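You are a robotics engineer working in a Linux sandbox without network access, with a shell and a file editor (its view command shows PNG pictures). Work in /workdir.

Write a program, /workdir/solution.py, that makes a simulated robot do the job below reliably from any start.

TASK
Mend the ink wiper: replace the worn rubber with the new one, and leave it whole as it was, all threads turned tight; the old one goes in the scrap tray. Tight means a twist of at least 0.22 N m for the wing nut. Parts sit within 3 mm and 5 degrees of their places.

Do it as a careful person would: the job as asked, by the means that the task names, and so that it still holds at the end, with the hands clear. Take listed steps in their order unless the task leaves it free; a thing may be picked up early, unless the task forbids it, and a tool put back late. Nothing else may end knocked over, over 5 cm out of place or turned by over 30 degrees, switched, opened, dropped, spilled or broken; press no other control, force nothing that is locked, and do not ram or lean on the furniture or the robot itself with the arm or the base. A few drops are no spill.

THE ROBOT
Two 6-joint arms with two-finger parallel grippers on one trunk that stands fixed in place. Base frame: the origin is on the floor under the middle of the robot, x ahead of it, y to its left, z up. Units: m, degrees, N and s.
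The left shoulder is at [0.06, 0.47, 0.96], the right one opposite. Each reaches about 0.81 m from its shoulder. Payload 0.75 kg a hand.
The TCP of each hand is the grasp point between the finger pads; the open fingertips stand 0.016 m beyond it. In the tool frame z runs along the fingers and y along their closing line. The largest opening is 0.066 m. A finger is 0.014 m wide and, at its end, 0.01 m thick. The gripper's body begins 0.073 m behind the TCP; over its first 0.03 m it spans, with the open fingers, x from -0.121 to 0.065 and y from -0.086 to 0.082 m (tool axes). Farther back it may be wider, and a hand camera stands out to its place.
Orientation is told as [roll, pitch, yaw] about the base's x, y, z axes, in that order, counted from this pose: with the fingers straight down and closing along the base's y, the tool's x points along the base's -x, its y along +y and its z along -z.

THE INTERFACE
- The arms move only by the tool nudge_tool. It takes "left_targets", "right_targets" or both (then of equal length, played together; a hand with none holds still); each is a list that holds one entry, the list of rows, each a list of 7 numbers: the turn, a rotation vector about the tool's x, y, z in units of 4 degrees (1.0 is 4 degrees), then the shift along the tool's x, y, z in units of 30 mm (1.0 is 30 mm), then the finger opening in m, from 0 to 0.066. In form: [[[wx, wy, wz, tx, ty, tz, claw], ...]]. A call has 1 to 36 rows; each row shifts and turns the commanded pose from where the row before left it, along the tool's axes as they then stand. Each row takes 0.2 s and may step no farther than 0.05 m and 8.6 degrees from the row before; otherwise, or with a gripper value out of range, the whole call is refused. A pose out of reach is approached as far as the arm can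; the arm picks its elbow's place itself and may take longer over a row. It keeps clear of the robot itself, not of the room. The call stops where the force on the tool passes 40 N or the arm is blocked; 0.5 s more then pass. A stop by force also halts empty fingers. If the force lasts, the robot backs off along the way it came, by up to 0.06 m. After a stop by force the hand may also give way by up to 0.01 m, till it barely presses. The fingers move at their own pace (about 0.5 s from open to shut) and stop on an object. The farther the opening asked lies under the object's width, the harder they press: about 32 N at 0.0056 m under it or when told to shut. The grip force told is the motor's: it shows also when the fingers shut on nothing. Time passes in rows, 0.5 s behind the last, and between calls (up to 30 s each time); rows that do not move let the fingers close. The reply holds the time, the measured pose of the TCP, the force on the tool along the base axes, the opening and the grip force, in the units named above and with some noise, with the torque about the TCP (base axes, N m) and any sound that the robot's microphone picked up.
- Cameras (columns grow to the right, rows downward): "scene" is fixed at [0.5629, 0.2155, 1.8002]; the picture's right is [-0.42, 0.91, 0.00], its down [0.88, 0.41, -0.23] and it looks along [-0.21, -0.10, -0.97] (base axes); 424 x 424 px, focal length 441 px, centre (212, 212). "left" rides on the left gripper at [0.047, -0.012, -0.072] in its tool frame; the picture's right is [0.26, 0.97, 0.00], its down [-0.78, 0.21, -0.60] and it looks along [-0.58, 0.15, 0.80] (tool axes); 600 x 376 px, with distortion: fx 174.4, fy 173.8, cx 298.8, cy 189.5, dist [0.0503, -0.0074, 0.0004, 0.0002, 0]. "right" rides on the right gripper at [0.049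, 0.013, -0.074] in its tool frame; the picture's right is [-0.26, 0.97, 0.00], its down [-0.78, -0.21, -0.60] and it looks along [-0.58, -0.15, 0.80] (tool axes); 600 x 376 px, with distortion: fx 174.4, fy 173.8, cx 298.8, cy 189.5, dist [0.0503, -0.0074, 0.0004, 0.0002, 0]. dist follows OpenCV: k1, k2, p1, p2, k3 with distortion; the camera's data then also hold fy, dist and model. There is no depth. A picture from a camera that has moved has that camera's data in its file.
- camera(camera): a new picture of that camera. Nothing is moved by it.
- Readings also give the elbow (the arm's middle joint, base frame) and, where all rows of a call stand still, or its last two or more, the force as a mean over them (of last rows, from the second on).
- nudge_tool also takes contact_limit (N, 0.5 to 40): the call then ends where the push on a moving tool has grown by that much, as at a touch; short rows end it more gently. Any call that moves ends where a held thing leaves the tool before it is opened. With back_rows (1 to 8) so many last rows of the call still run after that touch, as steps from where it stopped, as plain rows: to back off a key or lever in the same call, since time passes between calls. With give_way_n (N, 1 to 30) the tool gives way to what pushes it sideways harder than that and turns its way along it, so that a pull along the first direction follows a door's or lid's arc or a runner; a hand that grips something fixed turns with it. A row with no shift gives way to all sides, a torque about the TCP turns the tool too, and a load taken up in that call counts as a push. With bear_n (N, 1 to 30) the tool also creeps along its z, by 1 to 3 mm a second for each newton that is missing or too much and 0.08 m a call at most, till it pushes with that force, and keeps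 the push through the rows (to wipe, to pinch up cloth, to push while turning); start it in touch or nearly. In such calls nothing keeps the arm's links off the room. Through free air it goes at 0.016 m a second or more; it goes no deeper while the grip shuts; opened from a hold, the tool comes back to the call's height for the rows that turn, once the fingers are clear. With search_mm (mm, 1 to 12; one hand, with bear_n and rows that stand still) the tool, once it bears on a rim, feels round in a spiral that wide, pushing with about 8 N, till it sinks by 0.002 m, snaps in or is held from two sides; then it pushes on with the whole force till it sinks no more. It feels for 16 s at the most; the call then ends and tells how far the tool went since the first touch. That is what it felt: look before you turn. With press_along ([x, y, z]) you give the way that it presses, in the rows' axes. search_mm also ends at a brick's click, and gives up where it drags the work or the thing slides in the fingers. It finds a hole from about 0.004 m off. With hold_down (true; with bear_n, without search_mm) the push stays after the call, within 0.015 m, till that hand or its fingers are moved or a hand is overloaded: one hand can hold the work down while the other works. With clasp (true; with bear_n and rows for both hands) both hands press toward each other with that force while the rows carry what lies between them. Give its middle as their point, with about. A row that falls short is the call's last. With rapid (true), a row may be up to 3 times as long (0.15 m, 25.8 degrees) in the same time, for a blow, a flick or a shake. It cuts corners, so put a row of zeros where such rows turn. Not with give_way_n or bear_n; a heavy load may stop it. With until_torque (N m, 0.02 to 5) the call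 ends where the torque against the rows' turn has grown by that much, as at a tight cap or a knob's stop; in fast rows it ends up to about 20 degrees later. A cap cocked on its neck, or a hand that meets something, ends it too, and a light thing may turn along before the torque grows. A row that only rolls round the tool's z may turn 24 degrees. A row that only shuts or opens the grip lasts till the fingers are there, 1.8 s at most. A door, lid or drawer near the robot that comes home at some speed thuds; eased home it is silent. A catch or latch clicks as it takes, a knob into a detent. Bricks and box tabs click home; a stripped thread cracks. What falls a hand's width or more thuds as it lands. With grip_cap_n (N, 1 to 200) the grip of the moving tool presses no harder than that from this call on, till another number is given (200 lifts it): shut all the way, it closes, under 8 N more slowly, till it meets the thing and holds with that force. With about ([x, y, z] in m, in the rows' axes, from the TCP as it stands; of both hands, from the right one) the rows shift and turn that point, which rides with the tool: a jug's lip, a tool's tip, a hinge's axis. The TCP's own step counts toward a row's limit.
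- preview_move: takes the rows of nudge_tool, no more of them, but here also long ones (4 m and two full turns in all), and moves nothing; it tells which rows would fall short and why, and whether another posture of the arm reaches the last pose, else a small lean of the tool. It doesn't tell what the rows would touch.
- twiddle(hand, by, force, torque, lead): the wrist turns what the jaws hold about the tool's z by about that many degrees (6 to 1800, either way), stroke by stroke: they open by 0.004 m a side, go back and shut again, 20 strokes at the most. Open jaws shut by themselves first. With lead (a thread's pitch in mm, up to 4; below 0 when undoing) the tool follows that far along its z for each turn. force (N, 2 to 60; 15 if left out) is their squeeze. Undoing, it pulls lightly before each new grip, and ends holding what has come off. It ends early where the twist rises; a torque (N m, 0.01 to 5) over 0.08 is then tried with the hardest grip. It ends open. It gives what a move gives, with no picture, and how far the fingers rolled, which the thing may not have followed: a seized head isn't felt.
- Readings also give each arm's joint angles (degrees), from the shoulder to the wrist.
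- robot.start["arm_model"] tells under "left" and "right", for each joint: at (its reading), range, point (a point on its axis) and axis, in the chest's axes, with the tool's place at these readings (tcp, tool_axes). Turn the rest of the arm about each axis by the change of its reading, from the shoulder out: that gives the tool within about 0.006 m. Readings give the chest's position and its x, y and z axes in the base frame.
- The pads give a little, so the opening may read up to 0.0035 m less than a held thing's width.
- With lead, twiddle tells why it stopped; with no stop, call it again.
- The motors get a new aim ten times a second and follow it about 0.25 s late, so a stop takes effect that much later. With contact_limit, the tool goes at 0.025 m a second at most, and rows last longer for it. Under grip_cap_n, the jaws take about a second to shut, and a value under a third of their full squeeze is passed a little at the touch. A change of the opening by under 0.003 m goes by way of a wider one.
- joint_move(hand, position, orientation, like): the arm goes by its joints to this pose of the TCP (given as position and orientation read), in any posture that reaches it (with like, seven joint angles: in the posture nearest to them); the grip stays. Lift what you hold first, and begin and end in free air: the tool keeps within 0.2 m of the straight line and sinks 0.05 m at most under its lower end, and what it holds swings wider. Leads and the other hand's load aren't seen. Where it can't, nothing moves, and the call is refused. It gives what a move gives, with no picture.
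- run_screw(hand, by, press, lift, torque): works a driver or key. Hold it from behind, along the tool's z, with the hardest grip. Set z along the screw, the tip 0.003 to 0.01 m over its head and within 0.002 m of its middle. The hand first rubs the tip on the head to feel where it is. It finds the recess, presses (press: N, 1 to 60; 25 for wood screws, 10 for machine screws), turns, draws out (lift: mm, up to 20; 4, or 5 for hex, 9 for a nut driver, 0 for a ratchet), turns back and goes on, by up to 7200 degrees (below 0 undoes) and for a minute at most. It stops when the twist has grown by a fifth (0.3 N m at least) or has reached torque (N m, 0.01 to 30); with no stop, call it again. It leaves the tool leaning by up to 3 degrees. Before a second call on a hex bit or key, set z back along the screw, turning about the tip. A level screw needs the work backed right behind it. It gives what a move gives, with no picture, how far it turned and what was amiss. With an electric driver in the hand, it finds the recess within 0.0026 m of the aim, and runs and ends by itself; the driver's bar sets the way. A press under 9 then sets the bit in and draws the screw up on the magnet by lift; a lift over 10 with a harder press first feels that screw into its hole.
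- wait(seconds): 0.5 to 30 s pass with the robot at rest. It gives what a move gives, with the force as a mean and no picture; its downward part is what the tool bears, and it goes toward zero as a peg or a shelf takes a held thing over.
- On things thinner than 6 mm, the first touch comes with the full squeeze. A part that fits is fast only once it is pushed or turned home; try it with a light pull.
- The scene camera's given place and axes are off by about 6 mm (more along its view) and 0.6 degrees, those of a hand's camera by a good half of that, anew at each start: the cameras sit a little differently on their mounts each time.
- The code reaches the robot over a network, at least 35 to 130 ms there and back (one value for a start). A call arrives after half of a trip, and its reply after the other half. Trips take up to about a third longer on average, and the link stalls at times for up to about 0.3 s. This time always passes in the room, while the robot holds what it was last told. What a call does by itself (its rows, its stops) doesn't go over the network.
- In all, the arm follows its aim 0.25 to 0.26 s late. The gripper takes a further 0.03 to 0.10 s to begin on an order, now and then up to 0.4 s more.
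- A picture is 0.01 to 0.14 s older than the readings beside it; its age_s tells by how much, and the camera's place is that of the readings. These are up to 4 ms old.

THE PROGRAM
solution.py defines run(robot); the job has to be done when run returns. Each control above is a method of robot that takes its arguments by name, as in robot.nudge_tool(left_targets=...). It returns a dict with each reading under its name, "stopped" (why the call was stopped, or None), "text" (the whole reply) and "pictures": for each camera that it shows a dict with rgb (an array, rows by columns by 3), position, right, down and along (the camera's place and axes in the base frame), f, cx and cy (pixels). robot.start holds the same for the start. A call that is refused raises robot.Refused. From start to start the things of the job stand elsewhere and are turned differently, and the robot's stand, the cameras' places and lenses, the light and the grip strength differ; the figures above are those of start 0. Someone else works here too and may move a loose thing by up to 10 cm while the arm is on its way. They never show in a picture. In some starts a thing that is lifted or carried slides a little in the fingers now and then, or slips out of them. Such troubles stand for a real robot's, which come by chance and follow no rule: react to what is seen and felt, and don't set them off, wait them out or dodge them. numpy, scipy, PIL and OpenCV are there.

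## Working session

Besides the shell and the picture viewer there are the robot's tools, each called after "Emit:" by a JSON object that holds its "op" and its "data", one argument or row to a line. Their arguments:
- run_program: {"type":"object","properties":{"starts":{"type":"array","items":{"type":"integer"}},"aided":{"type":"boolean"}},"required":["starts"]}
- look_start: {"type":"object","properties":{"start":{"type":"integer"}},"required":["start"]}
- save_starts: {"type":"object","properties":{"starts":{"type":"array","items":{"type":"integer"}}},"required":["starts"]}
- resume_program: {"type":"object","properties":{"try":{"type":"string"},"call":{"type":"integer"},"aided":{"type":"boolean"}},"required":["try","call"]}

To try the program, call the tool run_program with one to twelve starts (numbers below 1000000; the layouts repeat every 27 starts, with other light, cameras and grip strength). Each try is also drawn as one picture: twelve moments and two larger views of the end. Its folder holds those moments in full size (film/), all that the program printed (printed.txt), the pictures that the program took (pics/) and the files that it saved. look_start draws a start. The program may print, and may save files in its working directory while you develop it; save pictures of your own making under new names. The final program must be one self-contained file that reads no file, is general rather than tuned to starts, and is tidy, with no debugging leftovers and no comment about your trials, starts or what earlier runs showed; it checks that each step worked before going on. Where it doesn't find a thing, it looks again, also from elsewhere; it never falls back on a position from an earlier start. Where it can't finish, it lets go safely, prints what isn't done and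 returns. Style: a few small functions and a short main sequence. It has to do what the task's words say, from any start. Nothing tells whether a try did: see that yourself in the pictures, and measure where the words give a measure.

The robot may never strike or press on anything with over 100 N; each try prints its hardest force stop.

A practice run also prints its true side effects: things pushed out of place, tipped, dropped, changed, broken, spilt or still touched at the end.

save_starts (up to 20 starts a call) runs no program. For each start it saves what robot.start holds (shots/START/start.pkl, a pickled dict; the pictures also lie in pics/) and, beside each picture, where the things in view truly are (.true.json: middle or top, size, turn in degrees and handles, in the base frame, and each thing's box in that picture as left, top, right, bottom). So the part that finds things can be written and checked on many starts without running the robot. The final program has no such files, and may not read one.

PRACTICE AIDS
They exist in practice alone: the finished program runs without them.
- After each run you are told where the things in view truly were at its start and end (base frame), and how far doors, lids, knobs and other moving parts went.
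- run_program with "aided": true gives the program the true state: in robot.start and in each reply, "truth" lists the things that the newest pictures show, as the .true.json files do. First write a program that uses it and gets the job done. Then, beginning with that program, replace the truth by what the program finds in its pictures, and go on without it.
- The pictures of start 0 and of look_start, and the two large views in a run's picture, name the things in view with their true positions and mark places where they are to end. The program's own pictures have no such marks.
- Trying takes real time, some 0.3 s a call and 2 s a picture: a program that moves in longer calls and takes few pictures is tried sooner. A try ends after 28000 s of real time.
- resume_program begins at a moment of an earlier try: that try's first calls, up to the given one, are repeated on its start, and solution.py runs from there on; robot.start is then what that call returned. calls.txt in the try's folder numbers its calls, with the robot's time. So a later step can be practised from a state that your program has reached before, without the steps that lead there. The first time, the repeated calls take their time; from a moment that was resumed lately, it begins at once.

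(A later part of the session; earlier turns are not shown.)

```bash
cd /workdir/dev; cat p4_bench.py
```

```text
# ---------------------------------------------------------------- grips

Grip = namedtuple('Grip', 'pose width cost')  # the pose is the tool's, in the frame of what it holds
WINGS, AROUND = .0335, .046  # across a nut's wing tips, and the opening that passes round them
SLACK = .012  # how much wider than a thing the fingers open round it


def strip_grip(box, along, lean, flip, cant, rise, steepest):
    """A grip across a strip: so far toward the camera's side, leaning that way, and canted sideways."""
    height = .0008 + rise + .005 * abs(np.sin(np.radians(lean))) - extent(box, cant)[1] / 2
    pose = shift(*np.add(*box[:2]) / 2) @ turn('xz', (cant, flip)) @ shift(-along, 0, height) @ turn('y', -lean)
    cost = 20 * abs(along - .01) + abs(lean) / 25 + 3.5 * abs(cant) / steepest + 550 * rise
    return Grip(pose @ DOWN @ shift(-.003, 0, -TIP), extent(box, 0)[0], cost)


def strip_grips(box, places=(.01, -.005, .025, -.02, .04, -.035, .055, -.05), steepest=35):
    """The grips on a strip, the two plain ones first; each with its canted forms."""
    forms = list(product(sorted(range(-steepest, steepest + 1, 7), key=abs), (0, .003)))
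    return [[strip_grip(box, *basic, *form, steepest) for form in forms]
            for basic in product(places, (0, 10, 20, 28, -12), (0, 180))]


NUT_GRIPS = [[Grip(shift(z=.015) @ turn('z', flip) @ turn('y', -lean) @ shift(z=.007) @ DOWN, WINGS, lean / 25)]
             for lean in (0, 14, 28) for flip in (90, -90)]
HANDLE_GRIPS = sum(strip_grips(HANDLE[3]._replace(low=(-.09, .031, BED + .001)), (.01, -.005), 14), [])
CLAMPED_GRIPS = sum(strip_grips(placed(BAR, z=BED + THICK)[0], (.01, -.005), 14), [])
PUSH = -.018, .05  # from how far behind a strip's upper edge to how far past it the shut fingers push
PUSH_GRIPS = [Grip(shift(along, 0, -depth) @ turn('z', a) @ DOWN @ shift(z=-TIP), -SLACK, 20 * abs(along) + .02 / depth)
              for along, depth, a in product((0, .025, -.025), (.012, .009, .006, .004), range(0, 360, 90))]


def hand_points(opening):
    """Points on the underside of the hand, in the tool frame."""
    rows = (((-2, 8), (0, 2), 16), ((-6, 10), (0, 6), 7), ((-12, 13), (0, 14), -11),
            ((0, 11), (22, 34, 46), -13), ((18, -20), (16, 46), -24))
    finger = [(x, y, z) for xs, ys, z in rows for x in xs for y in ys]
    return np.vstack([*both_fingers(finger, opening), list(product((-.121, .065), (-.086, .086), [-.073]))])


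# ---------------------------------------------------------------- the bench: what lies where, and where there is room

MAP, MAP_HALF, MAP_GRAIN = shift(.5, 0, BENCH), (.32, .6), .002
WHOLE_BENCH = .24, .5
NEAR, FAR, FARTHEST = (.025, 12), (.14, 180), (.28, 180)  # how far and by how many degrees a thing is sought


def footprint(boxes, margin=0):
    """Points all over the ground that a body covers."""
    low, high = np.min([b.low for b in boxes], 0) - margin, np.max([b.high for b in boxes], 0) + margin
    return np.array(list(product(*(np.linspace(a, b, int((b - a) / .01) + 2) for a, b in zip(low[:2], high[:2])), [0])))


def spread(poses, points):
    """The same points in each of many poses."""
    return points @ np.swapaxes(poses[..., :3, :3], -1, -2) + poses[..., None, :3, 3]


def cells(points):
    return np.round((points[..., :2] - MAP[:2, 3] + MAP_HALF) / MAP_GRAIN).astype(np.int32)


def under(image, points):
    """What a map holds under these points."""
    column, row = np.moveaxis(np.clip(cells(points), 0, np.subtract(image.shape[::-1], 1)), -1, 0)
    return image[row, column]


def relief(bodies, margin):
    """A map of the heights of these bodies, each widened by a margin."""
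    image = np.full([int(2 * h / MAP_GRAIN + 1.5) for h in MAP_HALF[::-1]], BENCH)
    tops = [apply(pose, list(product((x0 - margin, x1 + margin), (y0 - margin, y1 + margin), [z1])))
            for boxes, pose in bodies for (x0, y0, _), (x1, y1, z1), *_ in boxes]
    for top in sorted(tops, key=lambda corners: corners[:, 2].max()):
        cv2.fillConvexPoly(image, cv2.convexHull(cells(top)), top[:, 2].max())
    return image


def pale_patches(rgb, known):
    """Where a map shows bright ground with a sharp border, which glare has not."""
    smooth, square = cv2.medianBlur(np.clip(rgb, 0, 255).astype(np.uint8), 5), np.ones((3, 3))
    even = (cv2.dilate(smooth, square) < 1.1 * cv2.erode(smooth, square) + 4).all(-1) & known
    count, labels = cv2.connectedComponents(np.uint8(even), connectivity=4)
    level = rgb.mean(-1)
    bright = median(level, labels, range(count)) > 1.5 * np.median(level[known])
    return cv2.morphologyEx(np.uint8(even & bright[labels]), cv2.MORPH_CLOSE, np.ones((9, 9))) > 0


class Part:
    """A thing on the bench; one with a seat belongs there on the handle."""

    def __init__(self, name, boxes, weight=0, seat=None, mounted=False):
        self.name, self.boxes, self.weight, self.seat, self.mounted = name, boxes, weight, seat, mounted
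        self.grips = [] if seat is None else NUT_GRIPS if boxes is NUT else strip_grips(boxes[0])
        self.leeway = FAIR if seat is None else UNSURE
        # The share at which a fit will do, and that at which it leaves no doubt.
        self.fair, self.plain = (.5, .7) if seat is None else (.35, .62) if boxes is NUT else (.5, .88)
        self.pose, self.lost = None, not mounted and boxes is not BOARD


class Bench:
    """All that is known of the things on the bench."""

    def __init__(self):
        self.wiper = Part('wiper', HANDLE, 4)
        self.worn = Part('worn rubber', WORN, .8, shift(z=BED), True)
        self.new = Part('new rubber', NEW, .8, shift(z=BED))
        self.bar = Part('clamp bar', BAR, 1, shift(z=BED + THICK), True)
        self.nuts = [Part('wing nut', NUT, 0, shift(x, 0, SEATED), True) for x in (-STUD, STUD)]
        self.tray, self.board = Part('scrap tray', TRAY), Part('spares board', BOARD)
        self.parts = [self.wiper, self.tray, self.new, self.board, self.worn, self.bar, *self.nuts]
        self.clutter, self.edge = None, None

    @property
    def loose(self):
        parts = [self.new, self.bar, *self.nuts] + ([] if self.scrapped() else [self.worn])
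        return [part for part in parts if not part.mounted]

    def shape(self, part, *but):
        """A thing's boxes; the wiper's are those of the handle with all that is on it."""
        on_it = [p for p in self.parts if p.mounted and part is self.wiper and p not in but]
        return part.boxes + [box for p in on_it for box in placed(p.boxes, *p.seat[:3, 3])]

    def place(self, part):
        return self.wiper.pose @ part.seat if part.mounted else part.pose

    def bodies(self, *but):
        return [(self.shape(p, *but), p.pose) for p in self.parts if not (p.pose is None or p.mounted or p in but)]

    def seek(self, view, part, reach, swing, grain=.002, height=None):
        """Where a thing shows best in a picture, near its last known pose if it has one; and how well."""
        plane = shift(.45, 0, BENCH + .012 * (part is self.new))
        if part.pose is not None:
            plane = flat(part.pose, height or part.pose[2, 3])
        swing = swing if part is self.wiper else min(swing, 92)
        pose, match = search(view, self.shape(part), plane, reach, swing, grain)
        return right_way_round(view, pose) if part.boxes is NEW else pose, match

    def update(self, view, parts):
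        """Bring these things' poses up to date from a wide picture; return those that it does not show."""
        missing = []
        for part in parts:
            still = 0 if part.pose is None else self.seek(view, part, .016, 4)[1]
            if still < .6:
                pose, match = self.seek(view, part, WHOLE_BENCH if part.pose is None else .2, 180, .004)
                if match > max(still + .2, .35):
                    part.pose, part.lost = pose, False
                    part.pose = self.seek(view, part, .008, 4)[0]
                elif still < .3:
                    missing.append(part)
        return missing

    def find_board(self, view):
        """The board shows only by its ridges, which may be hidden; it is likeliest to lie under the new rubber."""
        found = []
        for plane, reach, likely in ((shift(*self.new.pose[:2, 3], BENCH), .13, .15), (MAP, WHOLE_BENCH, 0)):
            pose, match = search(view, BOARD, search(view, BOARD, plane, reach, 92, .004)[0], .008, 4)
            found.append((match + likely, pose))
        return max(found, key=lambda pair: pair[0])[1]

    def refit(self, view, part, pose, others, leeway):
        """Refine a guess at a thing's pose; a fit that would lie inside other things counts for nothing."""
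        if part.boxes is NUT:
            return fit_nut(view, pose, .004, 20, others)
        fit = fit_edges(view, self.shape(part), pose, others, leeway)
        base = apply(fit.pose, footprint(part.boxes))
        sunk = part.seat is not None and np.mean(under(relief(others, 0), base) > base[:, 2] + .011) > .35
        return Fit(pose, 0, 0) if sunk else fit

    def fits(self, view, part, others, leeway, reach, swing, height):
        """The ways in which a thing may lie at one height and within one range of where it was."""
        if part.boxes is NUT and height > BENCH + .015:  # elsewhere on the wiper, stains would pass for a nut
            seat = flat(self.wiper.pose @ part.seat, height + .005)
            return [fit_nut(view, seat, .01, 90, others)] if gap(seat, flat(part.pose, height)) < .04 else []
        if part.boxes is NUT:
            return [fit_nut(view, flat(part.pose, height), reach, 90, others)]
        found = self.seek(view, part, reach, swing, min(reach / 70 + .0016, .004), height)[0]
        guesses = [part.pose, found]
        if part.seat is not None:
            if (level := self.refit(view, part, found, others, LYING)).share > .9:
                return [level]
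            guesses += [found @ turn('x', 16), found @ turn('x', -16)]
            guesses += leaning(view, part.boxes, found) if height == BENCH + .018 else []
        return [self.refit(view, part, guess, others, leeway) for guess in guesses]

    def locate(self, view, part, others, leeway, ranges=(NEAR,)):
        """The best fit of a thing in a near picture; it is sought in ever wider ranges till one leaves no doubt."""
        best, least = Fit(part.pose, 0, 0), 20 if leeway is SURE else 40
        heights = [BENCH] if part.seat is None else [part.pose[2, 3], BENCH, BENCH + .008, BENCH + .018, BENCH + .027]
        for (reach, swing), height in product(ranges, heights):
            fits = self.fits(view, part, others, leeway, reach, swing, height)
            best = max([best, *(fit for fit in fits if fit.count > least)], key=lambda fit: fit.share * fit.count)
            if best.share > part.plain:
                break
        if best.share < part.fair and leeway is FAIR:  # the hand may lean more than was thought
            again = self.locate(view, part, others, UNSURE)
            return again if again.share > part.plain else best
        return best

    def relate(self, view, part):
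        """Find the wiper or the tray afresh if a loose part lies by it, and see whether that part is on its seat."""
        for base in (self.wiper, self.tray):
            if gap(base.pose, part.pose) < .11:
                seen, share, _ = self.locate(view, base, self.bodies(base), FAIR)
                if share > base.fair:
                    base.pose = flat(seen, BENCH)
                    part.pose = base.pose @ inv(seen) @ part.pose
        seat = self.wiper.pose @ part.seat
        if part.boxes is not NUT:
            part.mounted = near(part.pose, seat, .003, 5)
        elif gap(flat(part.pose, 0), flat(seat, 0)) < .007:
            part.mounted, part.seat = True, flat(part.seat, FREE)

    def chart(self, view):
        """Mark what is neither bare bench nor a known thing; the things as first found tell how near its edge is."""
        if self.board.pose is None:
            self.board.pose = self.find_board(view)
            self.edge = min(apply(p.pose, footprint(p.boxes))[:, 0].min() for p in (self.wiper, self.tray, self.board))
        rgb, known = plan(view, MAP, MAP_HALF, MAP_GRAIN)
        level = rgb.mean(-1)
        tint = rgb / (level[..., None] + 30)
        odd = np.ptp(tint - np.median(tint[known], 0), axis=-1) > .2
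        odd |= level < .6 * cv2.medianBlur(np.clip(level, 0, 255).astype(np.uint8), 41)
        odd |= pale_patches(rgb, known)
        self.clutter = ~known | ((cv2.blur(1. * odd, (5, 5)) > .35) & (relief(self.bodies(), .02) == BENCH))

    def apart(self, part, margin):
        """Whether a part lies off the wiper by this margin."""
        ground = relief([(self.shape(self.wiper, part), self.wiper.pose)], margin)
        return not part.mounted and under(ground, apply(part.pose, footprint(part.boxes))).max() == BENCH

    def scrapped(self):
        """Whether the worn rubber lies within the tray's walls."""
        points = apply(inv(self.tray.pose) @ self.place(self.worn), footprint(WORN))
        return (np.abs(points) < (.117, .057, .02)).all()

    def rests(self, part, poses, margin):
        """Those of these poses at which a part lies level and clear on the bench or the board, set down there."""
        ground = relief(self.bodies(part), 0)
        ground[self.clutter | (relief(self.bodies(part, self.board), 0) > BENCH)] = np.nan
        base = spread(poses, footprint(part.boxes))[..., 0]
        poses = poses[(base.min(1) > self.edge - .01) & (base.mean(1) > self.edge + max(2 * margin, .008))]
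        heights = under(ground, spread(poses, footprint(self.shape(part), margin)))
        poses[:, 2, 3] = heights[:, 0]
        return poses[(np.ptp(heights, axis=1) == 0) & (heights[:, 0] < BENCH + .01)]

    def spots(self, part, margin):
        """Free poses for a part all over the bench."""
        places = np.array([shift(x, y) for x in np.arange(self.edge, .68, .015) for y in np.arange(-.45, .55, .015)])
        middle = shift(*-footprint(part.boxes).mean(0))
        turns = range(0, 180, 45) if part.boxes is NUT else range(0, 360, 15)
        return np.vstack([self.rests(part, places @ turn('z', a) @ middle, margin) for a in turns])

    def hindrances(self, part, margin):
        """The heights that the hand must keep over while it holds a part, with this margin round the other things."""
        nuts = [(NUT, self.wiper.pose @ nut.seat) for nut in self.nuts if margin > .005 and part is not self.wiper]
        return relief(self.bodies(part) + nuts, margin) - (.004 if margin < .01 else .001)

    def at_wiper(self, part):
        """The same for work on the wiper itself, whose shape is known closely."""
        wiper = relief([(self.shape(self.wiper, part), self.wiper.pose)], .001)
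        return np.maximum(relief(self.bodies(part, self.wiper), .005) - .004, np.where(wiper > BENCH, wiper - .001, 0))
```

```bash
cd /workdir/dev; cat p5_plan.py
```

```text
# ---------------------------------------------------------------- choosing arms, grips and places

Leg = namedtuple('Leg', 'arm grip goal last cost')


def holds(arms, poses, grips, heights):
    """What each hold costs, by pose and by (arm, grip); infinite where the hand cannot be."""
    table = np.full((len(poses), len(arms), len(grips)), np.inf)
    for g, grip in enumerate(grips):
        tools = np.reshape(poses, (-1, 4, 4)) @ grip.pose
        efforts = np.transpose([arm.effort(tools) for arm in arms])
        rows = np.flatnonzero(np.isfinite(efforts).any(1))
        points = spread(tools[rows], hand_points(grip.width + SLACK))
        rows = rows[(points[..., 2] > under(heights, points)).all(1)]
        table[rows, :, g] = efforts[rows] + grip.cost / 2
    return table.reshape(len(poses), len(arms) * len(grips))


def takes(bench, arms, part):
    """For each arm and grip, what taking a part costs, and the grip's best form; it is canted only toward level."""
    here, forms = bench.place(part), sum(part.grips, [])
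    heights = bench.at_wiper(part) if part.mounted else bench.hindrances(part, .003)
    base = apply(here, footprint(part.boxes))[:, 2]
    low = (heights < max(base.mean(), BENCH) - .001) & (relief([(HANDLE, bench.wiper.pose)], .003) == BENCH)
    heights[low] = np.minimum(heights[low], base.min() - .0015)
    costs = holds(arms, [here], forms, heights).reshape(len(arms), -1)
    costs[:, [abs((here @ form.pose)[2, 1]) > abs(here[2, 1]) + .02 for form in forms]] = np.inf
    costs = costs.reshape(len(arms) * len(part.grips), -1)
    return costs.min(1), [(arm, grips[k]) for (arm, grips), k in zip(product(arms, part.grips), costs.argmin(1))]


def leans(bench, arms, part):
    """Whether a strip stands so steeply that it cannot be gripped."""
    slope = abs(bench.place(part)[2, 1])
    return slope > .65 or (slope > .25 and np.isinf(takes(bench, arms, part)[0].min()))


def push_over(bench, arm, part):
    """The tool's poses before and after it pushes a strip's upper edge: against its lean, or toward more room."""
    pose, box, heights = part.pose, part.boxes[0], relief(bench.bodies(part), .003)
    top = max(apply(pose, list(product([0], (box.low[1], box.high[1]), (0, THICK)))), key=lambda corner: corner[2])
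    edges, costs = [shift(*top) @ turn('z', heading(pose) + a) for a in (0, 180)], []
    for edge in edges:
        ahead = under(heights, apply(edge @ shift(y=.04), footprint(NEW))).max()
        path = holds([arm], [edge @ shift(y=y) for y in np.linspace(*PUSH, 8)], PUSH_GRIPS, heights)
        costs.append(path.mean(0) + 100 * ahead - 10 * pose[2, 2] * edge[:, 1] @ pose[:, 2])
    if np.isinf(np.min(costs)):
        raise NoWay(f'there is no way to push the {part.name} over')
    side, grip = np.unravel_index(np.argmin(costs), np.shape(costs))
    return [edges[side] @ shift(y=y) @ PUSH_GRIPS[grip].pose for y in PUSH]


def tray_goals(tray):
    """Poses at which the worn rubber may be let go in the tray, the lowest and most central first."""
    places = product((0, .012, -.012), (0, .007, -.007), (0, 6, -6), (0, 180))
    places = sorted(places, key=lambda place: np.count_nonzero(place[:3]))
    return [tray @ shift(x, y, z) @ turn('z', a + b) @ shift(*-footprint(WORN).mean(0))
            for z in (.008, .018, .028) for x, y, a, b in places]


def endings(bench, arms, part, grips):
    """Where a part is to end, and what it costs to bring it there with each arm and grip."""
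    if part is bench.worn:
        goals = tray_goals(bench.tray.pose)
        return goals, holds(arms, goals, grips, bench.hindrances(part, .005)) + .02 * np.arange(len(goals))[:, None]
    goals = [bench.wiper.pose @ part.seat @ turn('z', a) for a in ((0, 90) if part.boxes is NUT else (0,))]
    costs = np.array([grip.cost for _ in arms for grip in grips]) * (3 if part is bench.new else 1)
    if part.boxes is NUT:
        costs[costs > .3] = np.inf
    return goals, holds(arms, goals, grips, bench.at_wiper(part)) + costs


def cheapest(goals, options, costs):
    place, option = np.unravel_index(costs.argmin(), costs.shape)
    return Leg(*options[option], goals[place], False, costs.min())


def next_leg(bench, arms, part, park=False, room=.012):
    """The first leg of a part's cheapest way to its end, by free spots where the grip or the hand must change.

    With park, that leg ends on a spot: out of the way, or near the wiper once the strips are on it.
    If a hand holds the part, the leg begins in that grip.
    """
    grips, spots = [forms[0] for forms in part.grips], bench.spots(part, room)
    holder = next((arm for arm in arms if arm.held is part), None)
    if park:
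        spots = spots[np.linalg.norm(spots[:, :2, 3] - bench.place(part)[:2, 3], axis=1) > .06]
    if holder:
        grips += [plain_grip(holder), present_grip(holder)]
        options, first = list(product(arms, grips)), np.full((len(arms), len(grips)), np.inf)
        first[arms.index(holder), -2:] = 15, 0
    else:
        first, options = takes(bench, arms, part)
    goals, ends = endings(bench, arms, part, grips)
    between = np.min([holds(arms, spots, grips, bench.hindrances(part, margin)) + cost
                      for margin, cost in ((.035, 0), (.02, .7), (.008, 2))], 0)
    detour = 2 + 2 * np.linalg.norm(spots[:, :3, 3] - bench.wiper.pose[:3, 3], axis=1) + 40 * (spots[:, 2, 3] - BENCH)
    to_go = ends.min(0)
    for _ in range(3):
        onward = (between + to_go).min(1, initial=np.inf) + detour
        to_go = np.minimum(to_go, (between + onward[:, None]).min(0, initial=np.inf))
    onward = (between + to_go).min(1, initial=np.inf) + detour
    if park:
        in_way = 6 * np.maximum(.22 - np.abs(spots[:, 1, 3]), 0)
        onward = np.minimum(onward, 15 + detour) + (2 * detour if bench.new.mounted and bench.bar.mounted else in_way)
        ends = ends + np.inf
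    total = np.vstack([ends, between + onward[:, None]]) + first.ravel()
    if not np.isfinite(total.min(initial=np.inf)):
        if room > .004:
            return next_leg(bench, arms, part, park, .004)
        raise NoWay(f'there is no way to move the {part.name}')
    leg = cheapest([*goals, *spots], options, total)
    return leg._replace(last=leg.cost == total[:len(goals)].min())


def plain_grip(arm):
    """The uncanted grip that is most like the one that an arm has on its part."""
    pose = inv(arm.hold)
    grips = [forms[0] for forms in arm.held.grips] or HANDLE_GRIPS + CLAMPED_GRIPS
    return min(grips, key=lambda grip: gap(grip.pose, pose) + angle(grip.pose, pose) / 900)


def present_grip(arm):
    """The grip that an arm has on its part, set upright and no lower than planned; if it is canted, it costs more."""
    pose, like = inv(arm.hold), plain_grip(arm)
    cant = np.degrees(np.arctan(pose[2, 1] / pose[2, 2]))
    pose = shift(z=max(like.pose[2, 3] - pose[2, 3], 0)) @ pose @ turn('x', -cant)
    return Grip(pose, like.width, like.cost + 8 * (abs(cant) > 4.5))


def nut_effort(arm, nuts):
    """An arm's effort in turning nuts at these poses."""
    tools = shift(z=.025) @ nuts
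    tools[..., :3, :3] = (turn('z', -45 * np.sign(arm.shoulder[1])) @ DOWN)[:3, :3]
    return arm.effort(tools)


def station_cost(bench, arms, parts, wipers):
    """How hard it is to work on these parts, the first above all, at these poses of the wiper.

    Any arm may take a nut or the bar; a rubber is best taken by the arm on the side of where it goes or comes from.
    """
    costs = []
    for part in dict.fromkeys(parts):
        side = {bench.worn: bench.tray, bench.new: bench.new}.get(part)
        hands = [min(arms, key=lambda arm: np.linalg.norm(arm.shoulder - side.pose[:3, 3]))] if side else arms
        if part.boxes is NUT:
            ways = [2 * nut_effort(arm, wipers @ part.seat) for arm in hands]
        else:
            ways = [arm.effort(wipers @ (part.seat @ grip.pose)) + grip.cost
                    for arm in hands for grip, *_ in part.grips if abs(grip.pose[0, 3]) < .02]
        costs.append(np.min(ways, 0))
    return costs[0] + np.minimum(costs[1:], 7).sum(0)


def strain(bench, arm, grip, goals):
    """What the wiper's weight adds to the cost of moving it to these goals with one arm and grip."""
    wiper, draw = bench.wiper, arm.overhang(bench.wiper.pose @ grip.pose)
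    ground = apply(shift(*-draw) @ wiper.pose, footprint(bench.shape(wiper)))
    barred = draw.any() and under(relief(bench.bodies(wiper), 0), ground).max() > BENCH
    return np.where(barred | arm.overhang(goals @ grip.pose).any(1), np.inf, 50 * np.linalg.norm(draw))


def wiper_moves(bench, arms):
    """The short moves of the wiper: their goals, the arms with grips, and what each pair of those costs."""
    wiper, steps = bench.wiper, np.arange(-.12, .121, .01)
    goals = np.array([shift(x, y) @ wiper.pose @ turn('z', a) for x, y, a in product(steps, steps, range(-56, 57, 8))])
    goals = bench.rests(wiper, goals, .006)
    goals = goals[goals[:, 2, 3] == BENCH]
    grips = HANDLE_GRIPS + (CLAMPED_GRIPS if all(nut.mounted for nut in bench.nuts) else [])
    first = holds(arms, [wiper.pose], grips, bench.at_wiper(wiper))
    grips = [grips[g] for g in np.argsort(first.reshape(len(arms), -1), axis=1)[:, :12].ravel()]
    efforts = holds(arms, [wiper.pose], grips, bench.at_wiper(wiper))
    efforts = efforts + holds(arms, goals, grips, bench.hindrances(wiper, .005))
    efforts += np.transpose([strain(bench, arm, grip, goals) for arm, grip in product(arms, grips)])
    ground, loose = spread(goals, footprint(bench.shape(wiper))), [(p.boxes, p.pose) for p in bench.loose]
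    crowding = sum(under(relief(loose, margin), ground).max(1) > BENCH for margin in (.03, .02, .014))
    way = [10 * gap(goal, wiper.pose) + angle(goal, wiper.pose) / 90 for goal in goals]
    return goals, list(product(arms, grips)), efforts / 2 + (3 * crowding + way)[:, None]


def loose_moves(bench, arms, part):
    """The same for a loose part, to anywhere within reach."""
    spots, (first, options) = bench.spots(part, .012), takes(bench, arms, part)
    return spots, options, first + holds(arms, spots, [forms[0] for forms in part.grips], bench.hindrances(part, .012))


def wiper_leg(bench, arms, cost):
    """The short move of the wiper that is best by this cost of its pose, or None if it lies well enough."""
    now = cost(bench.wiper.pose[None])[0]
    if now < 2.5:
        return None
    goals, options, costs = wiper_moves(bench, arms)
    costs = costs + cost(goals)[:, None]
    return cheapest(goals, options, costs) if costs.min(initial=np.inf) + 2 < now else None


def clearing(bench, arms, part, park):
    """The other thing, and the move of it, that best open a way for a blocked part; moves are tried on the map."""

    def way(thing, pose):
        old, thing.pose = thing.pose, pose
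        try:
            return next_leg(bench, arms, part, park).cost
        except NoWay:
            return np.inf
        finally:
            thing.pose = old

    if np.isfinite(way(bench.wiper, bench.wiper.pose)):
        return None
    best, least = None, np.inf
    for thing in (*(p for p in bench.loose if p is not part and np.isfinite(way(p, None))), bench.wiper):
        goals, options, costs = wiper_moves(bench, arms) if thing is bench.wiper else loose_moves(bench, arms, thing)
        for _ in range(30):
            if costs.min(initial=np.inf) >= least:
                break
            leg = cheapest(goals, options, costs)
            if (cost := leg.cost + way(thing, leg.goal)) < least:
                best, least = (thing, leg), cost
            turned = np.arccos(np.minimum(np.abs(goals[:, :3, 0] @ leg.goal[:3, 0]), 1))
            costs[np.linalg.norm(goals[:, :3, 3] - leg.goal[:3, 3], axis=1) + .07 * turned < .045] = np.inf
    return best
```

```bash
cd /workdir/dev; cat p6_job.py
```

```text
# ---------------------------------------------------------------- looking at things and moving them

# Where a strip is tried on the studs; its place along the wiper is the harder to see.
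SEAT_SEARCH = .0012 * np.array([(0, 0), (0, 0), (1, 0), (-1, 0), (0, 1), (0, -1), (2, 0), (-2, 0), (3, 0), (-3, 0)])


class Hands:
    """The two arms at the bench."""

    def __init__(self, robot):
        self.robot, self.bench = robot, Bench()
        self.arms = [Arm(robot, side) for side in ('left', 'right')]
        self.mishaps = Trouble, robot.Refused, ValueError, cv2.error  # the last two: a picture that yields no fit

    @property
    def holder(self):
        return next((arm for arm in self.arms if arm.held), None)

    def holds(self, part):
        return any(arm.held is part for arm in self.arms)

    def retire(self, *but):
        """Take the empty hands out of the way."""
        for arm in self.arms:
            if not arm.held and (arm.adrift or not (arm in but or arm.stowed)):
                arm.stow()

    def survey(self, *sought):
        """Look over the bench for these things and for lost ones; for what does not show, look with the hands too."""
        bench = self.bench
        self.retire()
        view = View(self.robot.camera(camera='scene')['pictures']['scene'])
        missing = bench.update(view, [p for p in bench.parts if (p.lost or p in sought) and p.boxes is not NUT])
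        for across, arm in product((.15, .38), self.arms):
            if missing and not self.holder:
                self.retire(arm)
                arm.go(arm.rolled(shift(.32, across * np.sign(arm.shoulder[1]), BENCH + .2) @ DOWN, 0), OPEN)
                missing = bench.update(arm.look(), missing)
        for part in missing:
            if part.pose is None:
                raise Trouble(f'the {part.name} was not found')
        bench.chart(view)

    def overlook(self, arm, part, roll=0):
        """Bring a hand to where its camera has a good view of a thing."""
        self.retire(arm)
        pose = arm.rolled(shift(*part.pose[:3, 3]) @ DOWN, roll) @ shift(x=.02)
        arm.travel(arm.toward(pose, BENCH + .11), OPEN)

    def true_up(self, wiper):
        """Find where each hand's camera sits, and make the arms' readings agree with the scene camera at the wiper."""
        known = wiper.pose
        for arm in self.arms:
            self.overlook(arm, wiper)
            arm.calibrate()
            fit = self.bench.locate(arm.look(), wiper, self.bench.bodies(wiper), UNSURE, [(.06, 16)])
            wiper.lost = fit.share < wiper.fair
            if wiper.lost:
                raise Trouble(f'the {arm.side} hand does not see the wiper')
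            arm.anchor(fit.pose, known)
        self.survey(wiper)
        if wiper.pose is not known:
            raise Trouble('the wiper has been moved')

    def others(self, arm, part):
        """What may hide a part from a hand's camera."""
        others = self.bench.bodies(part, arm.held)
        if arm.held and arm.held is not part:
            others.append((HELD_NUT if arm.held.boxes is NUT else self.bench.shape(arm.held), arm.pose @ arm.hold))
        return others

    def accept(self, arm, part, pose):
        """Note where a hand's camera shows a thing; the wiper also tells the arm what is level."""
        if part.seat is None and slant(pose, MAP) < 8:
            pose = arm.level(pose) if part is self.bench.wiper else flat(pose, BENCH)
        part.pose = pose

    def inspect(self, arm, part, leeway=None):
        """From where a hand is, find exactly a thing that is near where it was, or the wiper if it is on it."""
        view, part = arm.look(), self.bench.wiper if part.mounted else part
        fit = self.bench.locate(view, part, self.others(arm, part), leeway or part.leeway)
        if fit.share < part.fair:
            raise Trouble(f'the {part.name} is not where it was')
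        self.accept(arm, part, fit.pose)
        view.pose = arm.pose @ arm.mount
        return view

    def examine(self, part):
        """Go and look for a thing, or the wiper if it is on it; from more sides if it is hard to make out."""
        bench = self.bench
        part = bench.wiper if part.mounted else part
        arm, other = sorted(self.arms, key=lambda a: gap(shift(*a.shoulder), part.pose))
        if not other.stowed and gap(shift(*other.shoulder), part.pose) < .66 and part is not bench.tray:
            arm = other
        views, poses, others, last = [], [], bench.bodies(part), part.pose
        for roll in (0, 85, -85):
            self.overlook(arm, part, roll)
            views.append(arm.look())
            pose, share, _ = bench.locate(views[-1], part, others, part.leeway, (NEAR, FAR, FARTHEST)[:2 + part.lost])
            poses.append(pose)
            part.pose = pose if share > .2 and not roll else last  # a first hint gets a closer look
            if share > part.plain:
                break
        else:
            shares = [np.median([bench.refit(view, part, pose, others, FAIR).share for view in views])
                      for pose in poses]
            pose, share = poses[np.argmax(shares)], max(shares)
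        part.lost = share < part.fair
        if part.lost:
            raise Trouble(f'the {part.name} was not found')
        self.accept(arm, part, pose)
        if part.seat is not None:
            bench.relate(views[-1], part)
        return arm

    def regard(self, arm, view):
        """See how the held part lies in the fingers."""
        part, guess = arm.held, arm.pose @ arm.hold
        guesses = [guess]
        if part.boxes is not NUT:
            guesses += [arm.pose @ inv(plain_grip(arm).pose), guess @ shift(.008), guess @ shift(-.008)]
        fits = (self.bench.refit(view, part, pose, self.others(arm, part), IN_GRIP) for pose in guesses)
        fit = max(fits, key=lambda f: f.share * f.count)
        if fit.share > .45:
            arm.hold = inv(arm.pose) @ fit.pose
        elif part.boxes is not NUT or arm.width < WINGS - .005:
            raise Trouble(f'the {part.name} does not sit in the fingers as it should')

    def close_on(self, arm, part, width):
        """Shut the fingers on a part and check by their opening that they have it."""
        hold = inv(arm.pose) @ self.bench.place(part)
        arm.grip(0)
        if not .8 * width - .003 < arm.width < width + .003:
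            raise Trouble(f'the fingers did not close on the {part.name}')
        arm.held, arm.hold = part, hold

    def let_go(self, arm):
        """Open the fingers from what they hold, and rise from it."""
        part = arm.held
        part.pose = arm.pose @ arm.hold
        arm.grip(min(arm.width + SLACK + .002, OPEN))
        arm.creep(shift(z=.016) @ arm.pose, .004)
        arm.go(arm.toward(arm.pose, arm.pose[2, 3] + .045), pace=.02)

    def take(self, arm, part, grip):
        """Pick a part up in this grip; give up if it turns out to lie quite otherwise than was planned for."""
        self.retire(arm)
        planned = self.bench.place(part)
        for height in (.06, .022):
            target = self.bench.place(part) @ grip.pose
            arm.travel(arm.toward(target, target[2, 3] + height), min(grip.width + SLACK, OPEN))
            self.inspect(arm, part)
            if not near(planned, self.bench.place(part), .03, 20):
                return
        target = self.bench.place(part) @ grip.pose
        arm.centre(target)
        for side in (0, .004, -.004):
            if side:
                arm.creep(shift(z=.004) @ arm.pose)
                arm.centre(target @ shift(y=side))
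            if not arm.alight(target @ shift(y=side)):
                break
        else:
            raise Trouble(f'the fingers met something over the {part.name}')
        if part.seat is not None and part.boxes is not NUT:
            arm.creep(shift(z=-.003) @ target @ shift(y=side), .002)  # a strip is thin: grip it as deep as may be
        self.close_on(arm, part, grip.width)
        arm.hold = shift(y=side) @ arm.hold
        self.lift(arm, STUD_TOP - part.seat[2, 3] + .006 if part.mounted else .01)

    def lift(self, arm, height):
        """Draw the held part straight up, a far wiper first inward; then look at how it lies in the fingers."""
        part = arm.held
        part.mounted, part.pose = False, self.bench.place(part)
        if part is self.bench.wiper and arm.overhang(arm.pose).any():
            arm.go(shift(*-arm.overhang(arm.pose), .004) @ arm.pose, pace=.008)
        arm.creep(shift(z=height) @ arm.pose)
        self.regard(arm, arm.look())

    def lay(self, arm, goal):
        """Set the held part down at a pose: on the bench by touch, in the tray from just over its floor."""
        part, walled = arm.held, gap(goal, self.bench.tray.pose) < .05
        target = goal @ present_grip(arm).pose
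        arm.travel(arm.toward(target, target[2, 3] + (.04 if walled else .012)))
        if not (arm.creep(target if walled else shift(z=-.014) @ target) or walled):
            raise Trouble(f'nothing is there to bear the {part.name}')
        over = apply(arm.pose @ arm.hold, footprint(part.boxes))[:, 2].min() - goal[2, 3]
        if over > (.006 if part.boxes is NUT else .012):
            if part.boxes is NUT:  # it may have slid down in the fingers
                arm.hold = arm.hold @ shift(z=-min(over, .01))
            raise Trouble(f'the {part.name} met something on its way down')
        self.let_go(arm)
        part.pose = goal

    def topple(self, arm, part):
        """Make a leaning strip fall flat."""
        start, end = push_over(self.bench, arm, part)
        arm.travel(shift(z=.02) @ start, 0)
        if arm.alight(start, .001):
            raise Trouble(f'the fingers met something behind the {part.name}')
        arm.go(end, pace=.006)
        arm.go(shift(z=.03) @ end)
        part.pose = flat(shift(*(end - start)[:3, 3] / 2) @ part.pose, BENCH)

    def hover(self, arm, goal, leeway=SURE):
        """Bring the held part to a pose over the wiper, look at both from there, and centre it."""
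        wiper = self.bench.wiper
        target = wiper.pose @ goal @ inv(arm.hold)
        if leeway is not SURE:
            arm.travel(arm.toward(target, target[2, 3]))
        elif not near(arm.pose, target, .015, 3):
            arm.go(shift(z=.006) @ target, pace=.012)
        elif arm.creep(arm.aim(wiper.pose @ goal), .004):
            return
        self.regard(arm, self.inspect(arm, wiper, leeway))
        if leeway is SURE:
            arm.centre(arm.aim(wiper.pose @ goal))

    def seat(self, arm):
        """Slip the held strip over the studs and down to its seat; as it hides the wiper, look first from beside it."""
        part, wiper = arm.held, self.bench.wiper
        for _ in range(2):
            self.hover(arm, shift(0, -.045, STUD_TOP + .02), FAIR)
        beside = wiper.pose
        self.hover(arm, shift(z=STUD_TOP + .008))
        for x, y in SEAT_SEARCH + ((inv(wiper.pose) @ beside)[0, 3] / 2, 0):  # midway between the two views
            self.hover(arm, shift(x, y, STUD_TOP + .003))
            if self.slip_on(arm, wiper.pose @ shift(x, y) @ part.seat):
                return self.let_go(arm)
        raise Trouble(f'the {part.name} does not go over the studs')

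    def slip_on(self, arm, seat):
        """Lower the held strip to its seat, easing it off the handle's shoulder; tell whether it got there."""
        low = seat[2, 3] + max(.004, .002 - apply(inv(arm.hold), (0, 0, TIP))[2])  # the fingertips may land first
        for forward in (0, .0015, .003):
            if forward:
                arm.creep(arm.aim(flat(seat, height + .003) @ shift(y=-forward)))
            arm.creep(arm.aim(seat @ shift(0, -forward, -.003)), .002)
            height = (arm.pose @ arm.hold)[2, 3]
            if not low < height < BENCH + STUD_TOP - .006:
                break
        return height < max(low, BENCH + .017)

    def carry(self, thing, leg):
        """Take a thing and lay it down in the same grip; the wiper stays low unless something is in between."""
        self.take(leg.arm, thing, leg.grip)
        if self.holds(thing):
            way = np.array([blend(thing.pose, leg.goal, k / 8) for k in range(1, 8)])
            if thing is self.bench.wiper and len(self.bench.rests(thing, way, 0)) == len(way):
                leg.arm.go(shift(z=.012) @ leg.goal @ inv(leg.arm.hold), pace=.012)
            self.lay(leg.arm, leg.goal)

    def shift_wiper(self, cost):
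        """Carry the wiper to where this cost of its pose is low, if it does not lie well enough."""
        for _ in range(4):
            if not wiper_leg(self.bench, self.arms, cost):
                return
            self.examine(self.bench.wiper)
            if leg := wiper_leg(self.bench, self.arms, cost):
                self.carry(self.bench.wiper, leg)
```

```bash
cd /workdir/dev; cat p7_nuts.py p8_main.py
```

```text
# ---------------------------------------------------------------- the wing nuts


class Threads(Hands):
    """The hands' work on the wing nuts."""

    def size_up(self, arm, nut, doubt, leeway):
        """See how a nut on its stud points and how high it stands; within the doubt, the counted height holds."""
        view, bench = self.inspect(arm, nut, leeway), self.bench
        fit = fit_nut(view, bench.place(nut), 0, 90, bench.bodies(nut), free=(2, 5))
        if fit.share < .3:
            nut.pose, nut.mounted = flat(fit.pose, BENCH), False
            raise Trouble('a wing nut is not on its stud')
        seat = inv(bench.wiper.pose) @ fit.pose
        height = np.clip(nut.seat[2, 3], seat[2, 3] - doubt, seat[2, 3] + doubt)
        nut.seat = flat(seat, max(height, SEATED))

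    def over_nut(self, arm, nut, sense, across=0):
        """The tool's pose on a nut's wings that leaves the most roll in this sense; +1 undoes."""
        poses = [self.bench.place(nut) @ turn('z', across) @ grip.pose for grip, in NUT_GRIPS[:2]]
        return min((p for p in poses if abs(arm.roll_for(p)) < ROLL - 3), key=lambda p: sense * arm.roll_for(p))

    def poise(self, arm, nut, sense, across=0):
        """Bring the open fingers upright to just over a nut on its stud."""
        target = shift(z=.024) @ self.over_nut(arm, nut, sense, across)
        arm.travel(arm.toward(target, target[2, 3]), AROUND, target[2, 3])
        self.size_up(arm, nut, .002, FAIR)
        arm.centre(self.over_nut(arm, nut, sense, across))

    def approach(self, nut, sense, across=0):
        """Find a nut on its stud and poise the better arm over it."""
        self.examine(nut)
        arm = min(self.arms, key=lambda a: nut_effort(a, self.bench.place(nut)))
        if np.isinf(nut_effort(arm, self.bench.place(nut))):
            raise NoWay('a wing nut is out of reach')
        self.retire(arm)
        target = shift(z=.045) @ arm.rolled(self.over_nut(arm, nut, sense), 0)
        arm.travel(arm.toward(target, target[2, 3]), AROUND, target[2, 3])
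        self.size_up(arm, nut, .002, FAIR)
        self.poise(arm, nut, sense, across)
        return arm

    def stroke(self, arm, nut, sense, look, **options):
        """Grip a nut by its wing tips and give it up to half a turn; tell whether the torque limit ended that."""
        arm.face(self.over_nut(arm, nut, sense), AROUND)
        if look:
            self.size_up(arm, nut, .001, SURE)
            target = self.over_nut(arm, nut, sense)
            if slant(arm.pose, target) > 3 or not near(arm.pose, target, .01, 20):
                arm.creep(shift(z=.02) @ arm.pose, .004)
                self.poise(arm, nut, sense)
        if arm.alight(self.over_nut(arm, nut, sense), .0008):
            raise Trouble('the fingers met something over a wing nut')
        self.close_on(arm, nut, WINGS)
        return self.wind(arm, nut, np.clip(arm.roll + 180 * sense, -160, 160), **options)

    def wind(self, arm, nut, end, **options):
        """Roll the held nut on its thread, pressing the wiper down, and keep count of its height."""
        start = arm.roll
        arm.press(10 if nut.seat[2, 3] < FREE - .002 else 5)
        stopped = arm.spin(end, 0, **options)
        nut.seat = shift(z=PITCH * (arm.roll - start) / 360) @ nut.seat @ turn('z', arm.roll - start)
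        arm.hold = inv(arm.pose) @ self.bench.place(nut)
        return stopped

    def comes_off(self, arm, nut):
        """Try whether the held nut lifts off its stud; if the wiper comes along, set it down again."""
        arm.press(0)
        start, wiper = arm.pose, self.bench.wiper
        for rise in (.007, .015):
            arm.creep(shift(z=rise) @ start)
            nut.pose, nut.mounted = arm.pose @ arm.hold, False
            seen, share, _ = self.bench.locate(arm.look(), wiper, self.others(arm, wiper), UNSURE)
            if share < wiper.fair or ((seen - wiper.pose) @ nut.seat)[2, 3] > .003:
                nut.mounted = True
                arm.creep(start)
                return False
        return True

    def unscrew(self, nut):
        """Turn a nut till it comes off in the fingers."""
        arm = self.approach(nut, 1)
        for count in range(30):
            self.stroke(arm, nut, 1, count % 3 == 1 or nut.seat[2, 3] > FREE - .0012)
            if (nut.seat[2, 3] > FREE - .0003 or count > 15) and self.comes_off(arm, nut):
                return self.regard(arm, arm.look())
            arm.grip(AROUND)
        raise Trouble('a wing nut does not come off')

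    def perch(self, arm, stud):
        """Set the held nut on its stud, and tell whether it rests there; that also shows how high it is held."""
        wiper = self.bench.wiper
        self.hover(arm, shift(z=.035) @ stud, FAIR)
        self.hover(arm, shift(z=.012) @ stud)
        for _ in range(4):
            self.hover(arm, shift(z=.005) @ stud)
            touched = arm.creep(arm.aim(wiper.pose @ stud @ shift(z=-.006)), .002)
            error = BENCH + STUD_TOP - (arm.pose @ arm.hold)[2, 3]
            if not touched or abs(error) > .005:
                return False
            arm.hold = arm.hold @ shift(z=error)
            self.regard(arm, self.inspect(arm, wiper, SURE))
            if np.abs((inv(wiper.pose @ stud) @ arm.pose @ arm.hold)[:2, 3]).max() < .001:
                break
        return True

    def start_nut(self, arm):
        """Give the held nut a long turn on its stud and pull at it; unless it holds, lay it down for a new grip."""
        nut, wiper = arm.held, self.bench.wiper
        stud = shift(nut.seat[0, 3], 0, FREE)
        tools = (inv(wiper.pose) @ arm.rolled(wiper.pose @ stud @ inv(arm.hold), roll) for roll in (150, 110, 70))
        tool = next(t for t in tools if t[0, 0] * np.sign(stud[0, 3]) > -.8)  # its camera sees the wiper's end
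        stud = stud @ turn('z', heading(tool @ arm.hold))
        if self.perch(arm, stud):
            nut.seat, nut.mounted = stud, True
            self.wind(arm, nut, -160, pace=12)
            if not self.comes_off(arm, nut):
                return self.let_go(arm)
        arm.creep(shift(z=.008) @ arm.pose)
        nut.pose = arm.pose @ arm.hold
        self.lay(arm, next_leg(self.bench, self.arms, nut, True).goal)

    def run_down(self, nut):
        """Turn a nut down its stud till it meets the bar."""
        arm, stopped = self.approach(nut, -1), False
        for count in range(24):
            low = SEATED + (.0035 if stopped else .002)
            late = nut.seat[2, 3] < SEATED + .0017
            stopped = self.stroke(arm, nut, -1, stopped or count % 2 == 0, pace=7 if late else 22, until_torque=.12)
            arm.grip(AROUND)
            if stopped and nut.seat[2, 3] < low:
                return arm.creep(shift(z=.016) @ arm.pose, .004)
            if count > 5 and nut.seat[2, 3] > FREE - .0016:
                break
        raise Trouble('a wing nut does not run down its thread')

    def tighten(self, nut):
        """Grip a nut across its wings, lean on its hub, and turn till the wrist's give shows ample torque."""
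        nut.seat = flat(nut.seat, SEATED)
        arm = self.approach(nut, -1, 90)
        target = self.over_nut(arm, nut, -1, 90)
        arm.grip(.01)
        arm.creep(target, .002)
        self.close_on(arm, nut, .005)
        arm.press(17)
        for _ in range(30):
            arm.send([arm.command - np.radians([0, 0, 0, 0, 0, 2])])
            if arm.roll - np.degrees(arm.command[5]) > 2.4:
                break
        else:
            raise Trouble('a wing nut does not get tight')
        arm.spin(np.degrees(arm.command[5]) - 8, 0, pace=3)
        self.let_go(arm)
# ---------------------------------------------------------------- the repair


class Job(Threads):
    """The steps of the repair; each may be begun again after a mishap."""

    home = None  # where the wiper lay at first

    def prepare(self):
        """Find the things, true up the arms, and clear the ground round the wiper."""
        self.persist(self.true_up, self.bench.wiper)
        self.home = self.bench.wiper.pose
        if not self.bench.apart(self.bench.new, .02):
            self.persist(self.put_by, self.bench.new)

    def bring(self, part, done, park=False):
        """Move a part toward its end, or with park out of the way, leg by leg till it is seen to be done."""
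        for _ in range(9):
            if not self.holds(part):
                arm = self.examine(part)
                if done():
                    return
                if part.boxes is NUT and part.mounted:
                    self.unscrew(part)
                elif leans(self.bench, self.arms, part):
                    self.topple(arm, part)
                else:
                    leg = next_leg(self.bench, self.arms, part, park)
                    self.take(leg.arm, part, leg.grip)
            if self.holds(part):
                leg = next_leg(self.bench, self.arms, part, park)
                if leg.last and part is not self.bench.worn:
                    (self.start_nut if part.boxes is NUT else self.seat)(leg.arm)
                else:
                    self.lay(leg.arm, leg.goal)
        raise Trouble(f'the {part.name} does not get to its place')

    def put_by(self, part):
        self.bring(part, lambda: self.bench.apart(part, .02 if part is self.bench.new else .004), park=True)

    def throw_out(self, part):
        if not self.holder:
            self.examine(self.bench.tray)
        self.bring(part, self.bench.scrapped)

    def remove(self, part):
        """Throw a part out; while other parts are in the way of that, put it by."""
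        try:
            self.throw_out(part)
        except NoWay:
            self.put_by(part)

    def fit(self, part):
        self.bring(part, lambda: part.mounted)

    def fasten(self, nut):
        if nut.mounted and nut.seat[2, 3] > SEATED + .002:
            self.unscrew(nut)
        if not nut.mounted:
            self.fit(nut)
        self.run_down(nut)
        self.tighten(nut)

    def put_back(self, wiper):
        self.set_down()
        self.shift_wiper(lambda poses: np.array([200 * gap(p, self.home) + angle(p, self.home) / 4 for p in poses]))
        self.examine(wiper)
        if not near(wiper.pose, self.home, .045, 25):
            raise Trouble('the wiper is not back in its place')

    def make_room(self, part, park, rank):
        """Move what bars a part's way; if no one move will do, put by the loose part of this rank in nearness."""
        bench, places = self.bench, (self.bench.place(part), shift(self.bench.edge + .07, 0, BENCH))
        if move := clearing(bench, self.arms, part, park):
            other, leg = move
            self.examine(other)
            return self.carry(other, leg)
        if loose := [p for p in bench.loose if p is not part]:
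            other = sorted(loose, key=lambda p: min(gap(p.pose, place) for place in places))[rank % len(loose)]
            old = other.pose
            self.bring(other, lambda: gap(other.pose, old) > .05, park=True)

    def free_hands(self):
        """After a mishap, open the fingers unless they still carry something, and raise them."""
        for arm in self.arms:
            if arm.held and not arm.held.mounted:
                arm.held.pose = flat(arm.pose @ arm.hold, BENCH)
            if arm.held is self.bench.wiper and (arm.pose @ arm.hold)[2, 3] < BENCH + .012:
                self.lower()
            if not arm.held or arm.held.mounted or arm.width < .015:
                arm.grip(arm.opening or min(max(arm.width + SLACK, .02), OPEN))
            if arm.pose[2, 3] < CRUISE - .01:
                arm.creep(shift(z=.024) @ arm.pose, .004)
                arm.go(arm.toward(arm.pose, max(CRUISE, arm.pose[2, 3])), pace=.015)

    def set_down(self):
        """Lay down what a hand still carries."""
        if arm := self.holder:
            part = arm.held
            self.lay(arm, part.pose if part.seat is None else next_leg(self.bench, self.arms, part, True).goal)

    def lower(self):
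        """Let what a hand still carries down where it is."""
        if arm := self.holder:
            arm.press(0)
            arm.creep(shift(z=BENCH + TIP - arm.pose[2, 3]) @ arm.pose)
            self.let_go(arm)

    def persist(self, step, part, ahead=()):
        """Do a step after a fresh look, with the wiper at hand for the parts ahead; after a mishap, begin it again."""
        trouble = None
        for attempt in range(14):
            try:
                if attempt:
                    self.free_hands()
                    if attempt % 2 == 0 or not self.holds(part):
                        self.set_down()
                self.survey()
                before = self.bench.wiper.pose
                if isinstance(trouble, NoWay) and not self.holder:
                    self.make_room(part, step in (self.put_by, self.remove), attempt - 1)
                if ahead and not self.holder and gap(before, self.bench.wiper.pose) < .015:
                    self.shift_wiper(lambda poses: station_cost(self.bench, self.arms, ahead, poses))
                step(part)
                for arm in self.arms:
                    arm.snags.clear()
                return
            except self.mishaps as mishap:
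                print('Beginning again:', trouble := mishap)
                for arm in self.arms:
                    arm.snags.append(arm.pose)
        raise Trouble(f'the work on the {part.name} keeps failing')

    def withdraw(self):
        """Let go of everything and take the hands away."""
        for action in (self.free_hands, self.set_down, self.lower, self.free_hands, self.retire):
            try:
                action()
            except self.mishaps as trouble:
                print('While withdrawing:', trouble)


def run(robot):
    job = Job(robot)
    bench = job.bench
    steps = [*((job.put_by, nut) for nut in bench.nuts), (job.put_by, bench.bar), (job.remove, bench.worn),
             (job.fit, bench.new), (job.fit, bench.bar), *((job.fasten, nut) for nut in bench.nuts),
             (job.throw_out, bench.worn), (job.put_back, bench.wiper)]
    try:
        job.prepare()
        while steps:
            job.persist(*steps[0], ahead=[part for _, part in steps[:-2]])
            steps.pop(0)
        print('The wiper is mended.')
    except job.mishaps as trouble:
        print(f'Stopped: {trouble}. Not done:', ', '.join(f'{step.__name__} {part.name}' for step, part in steps))
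    job.withdraw()
```

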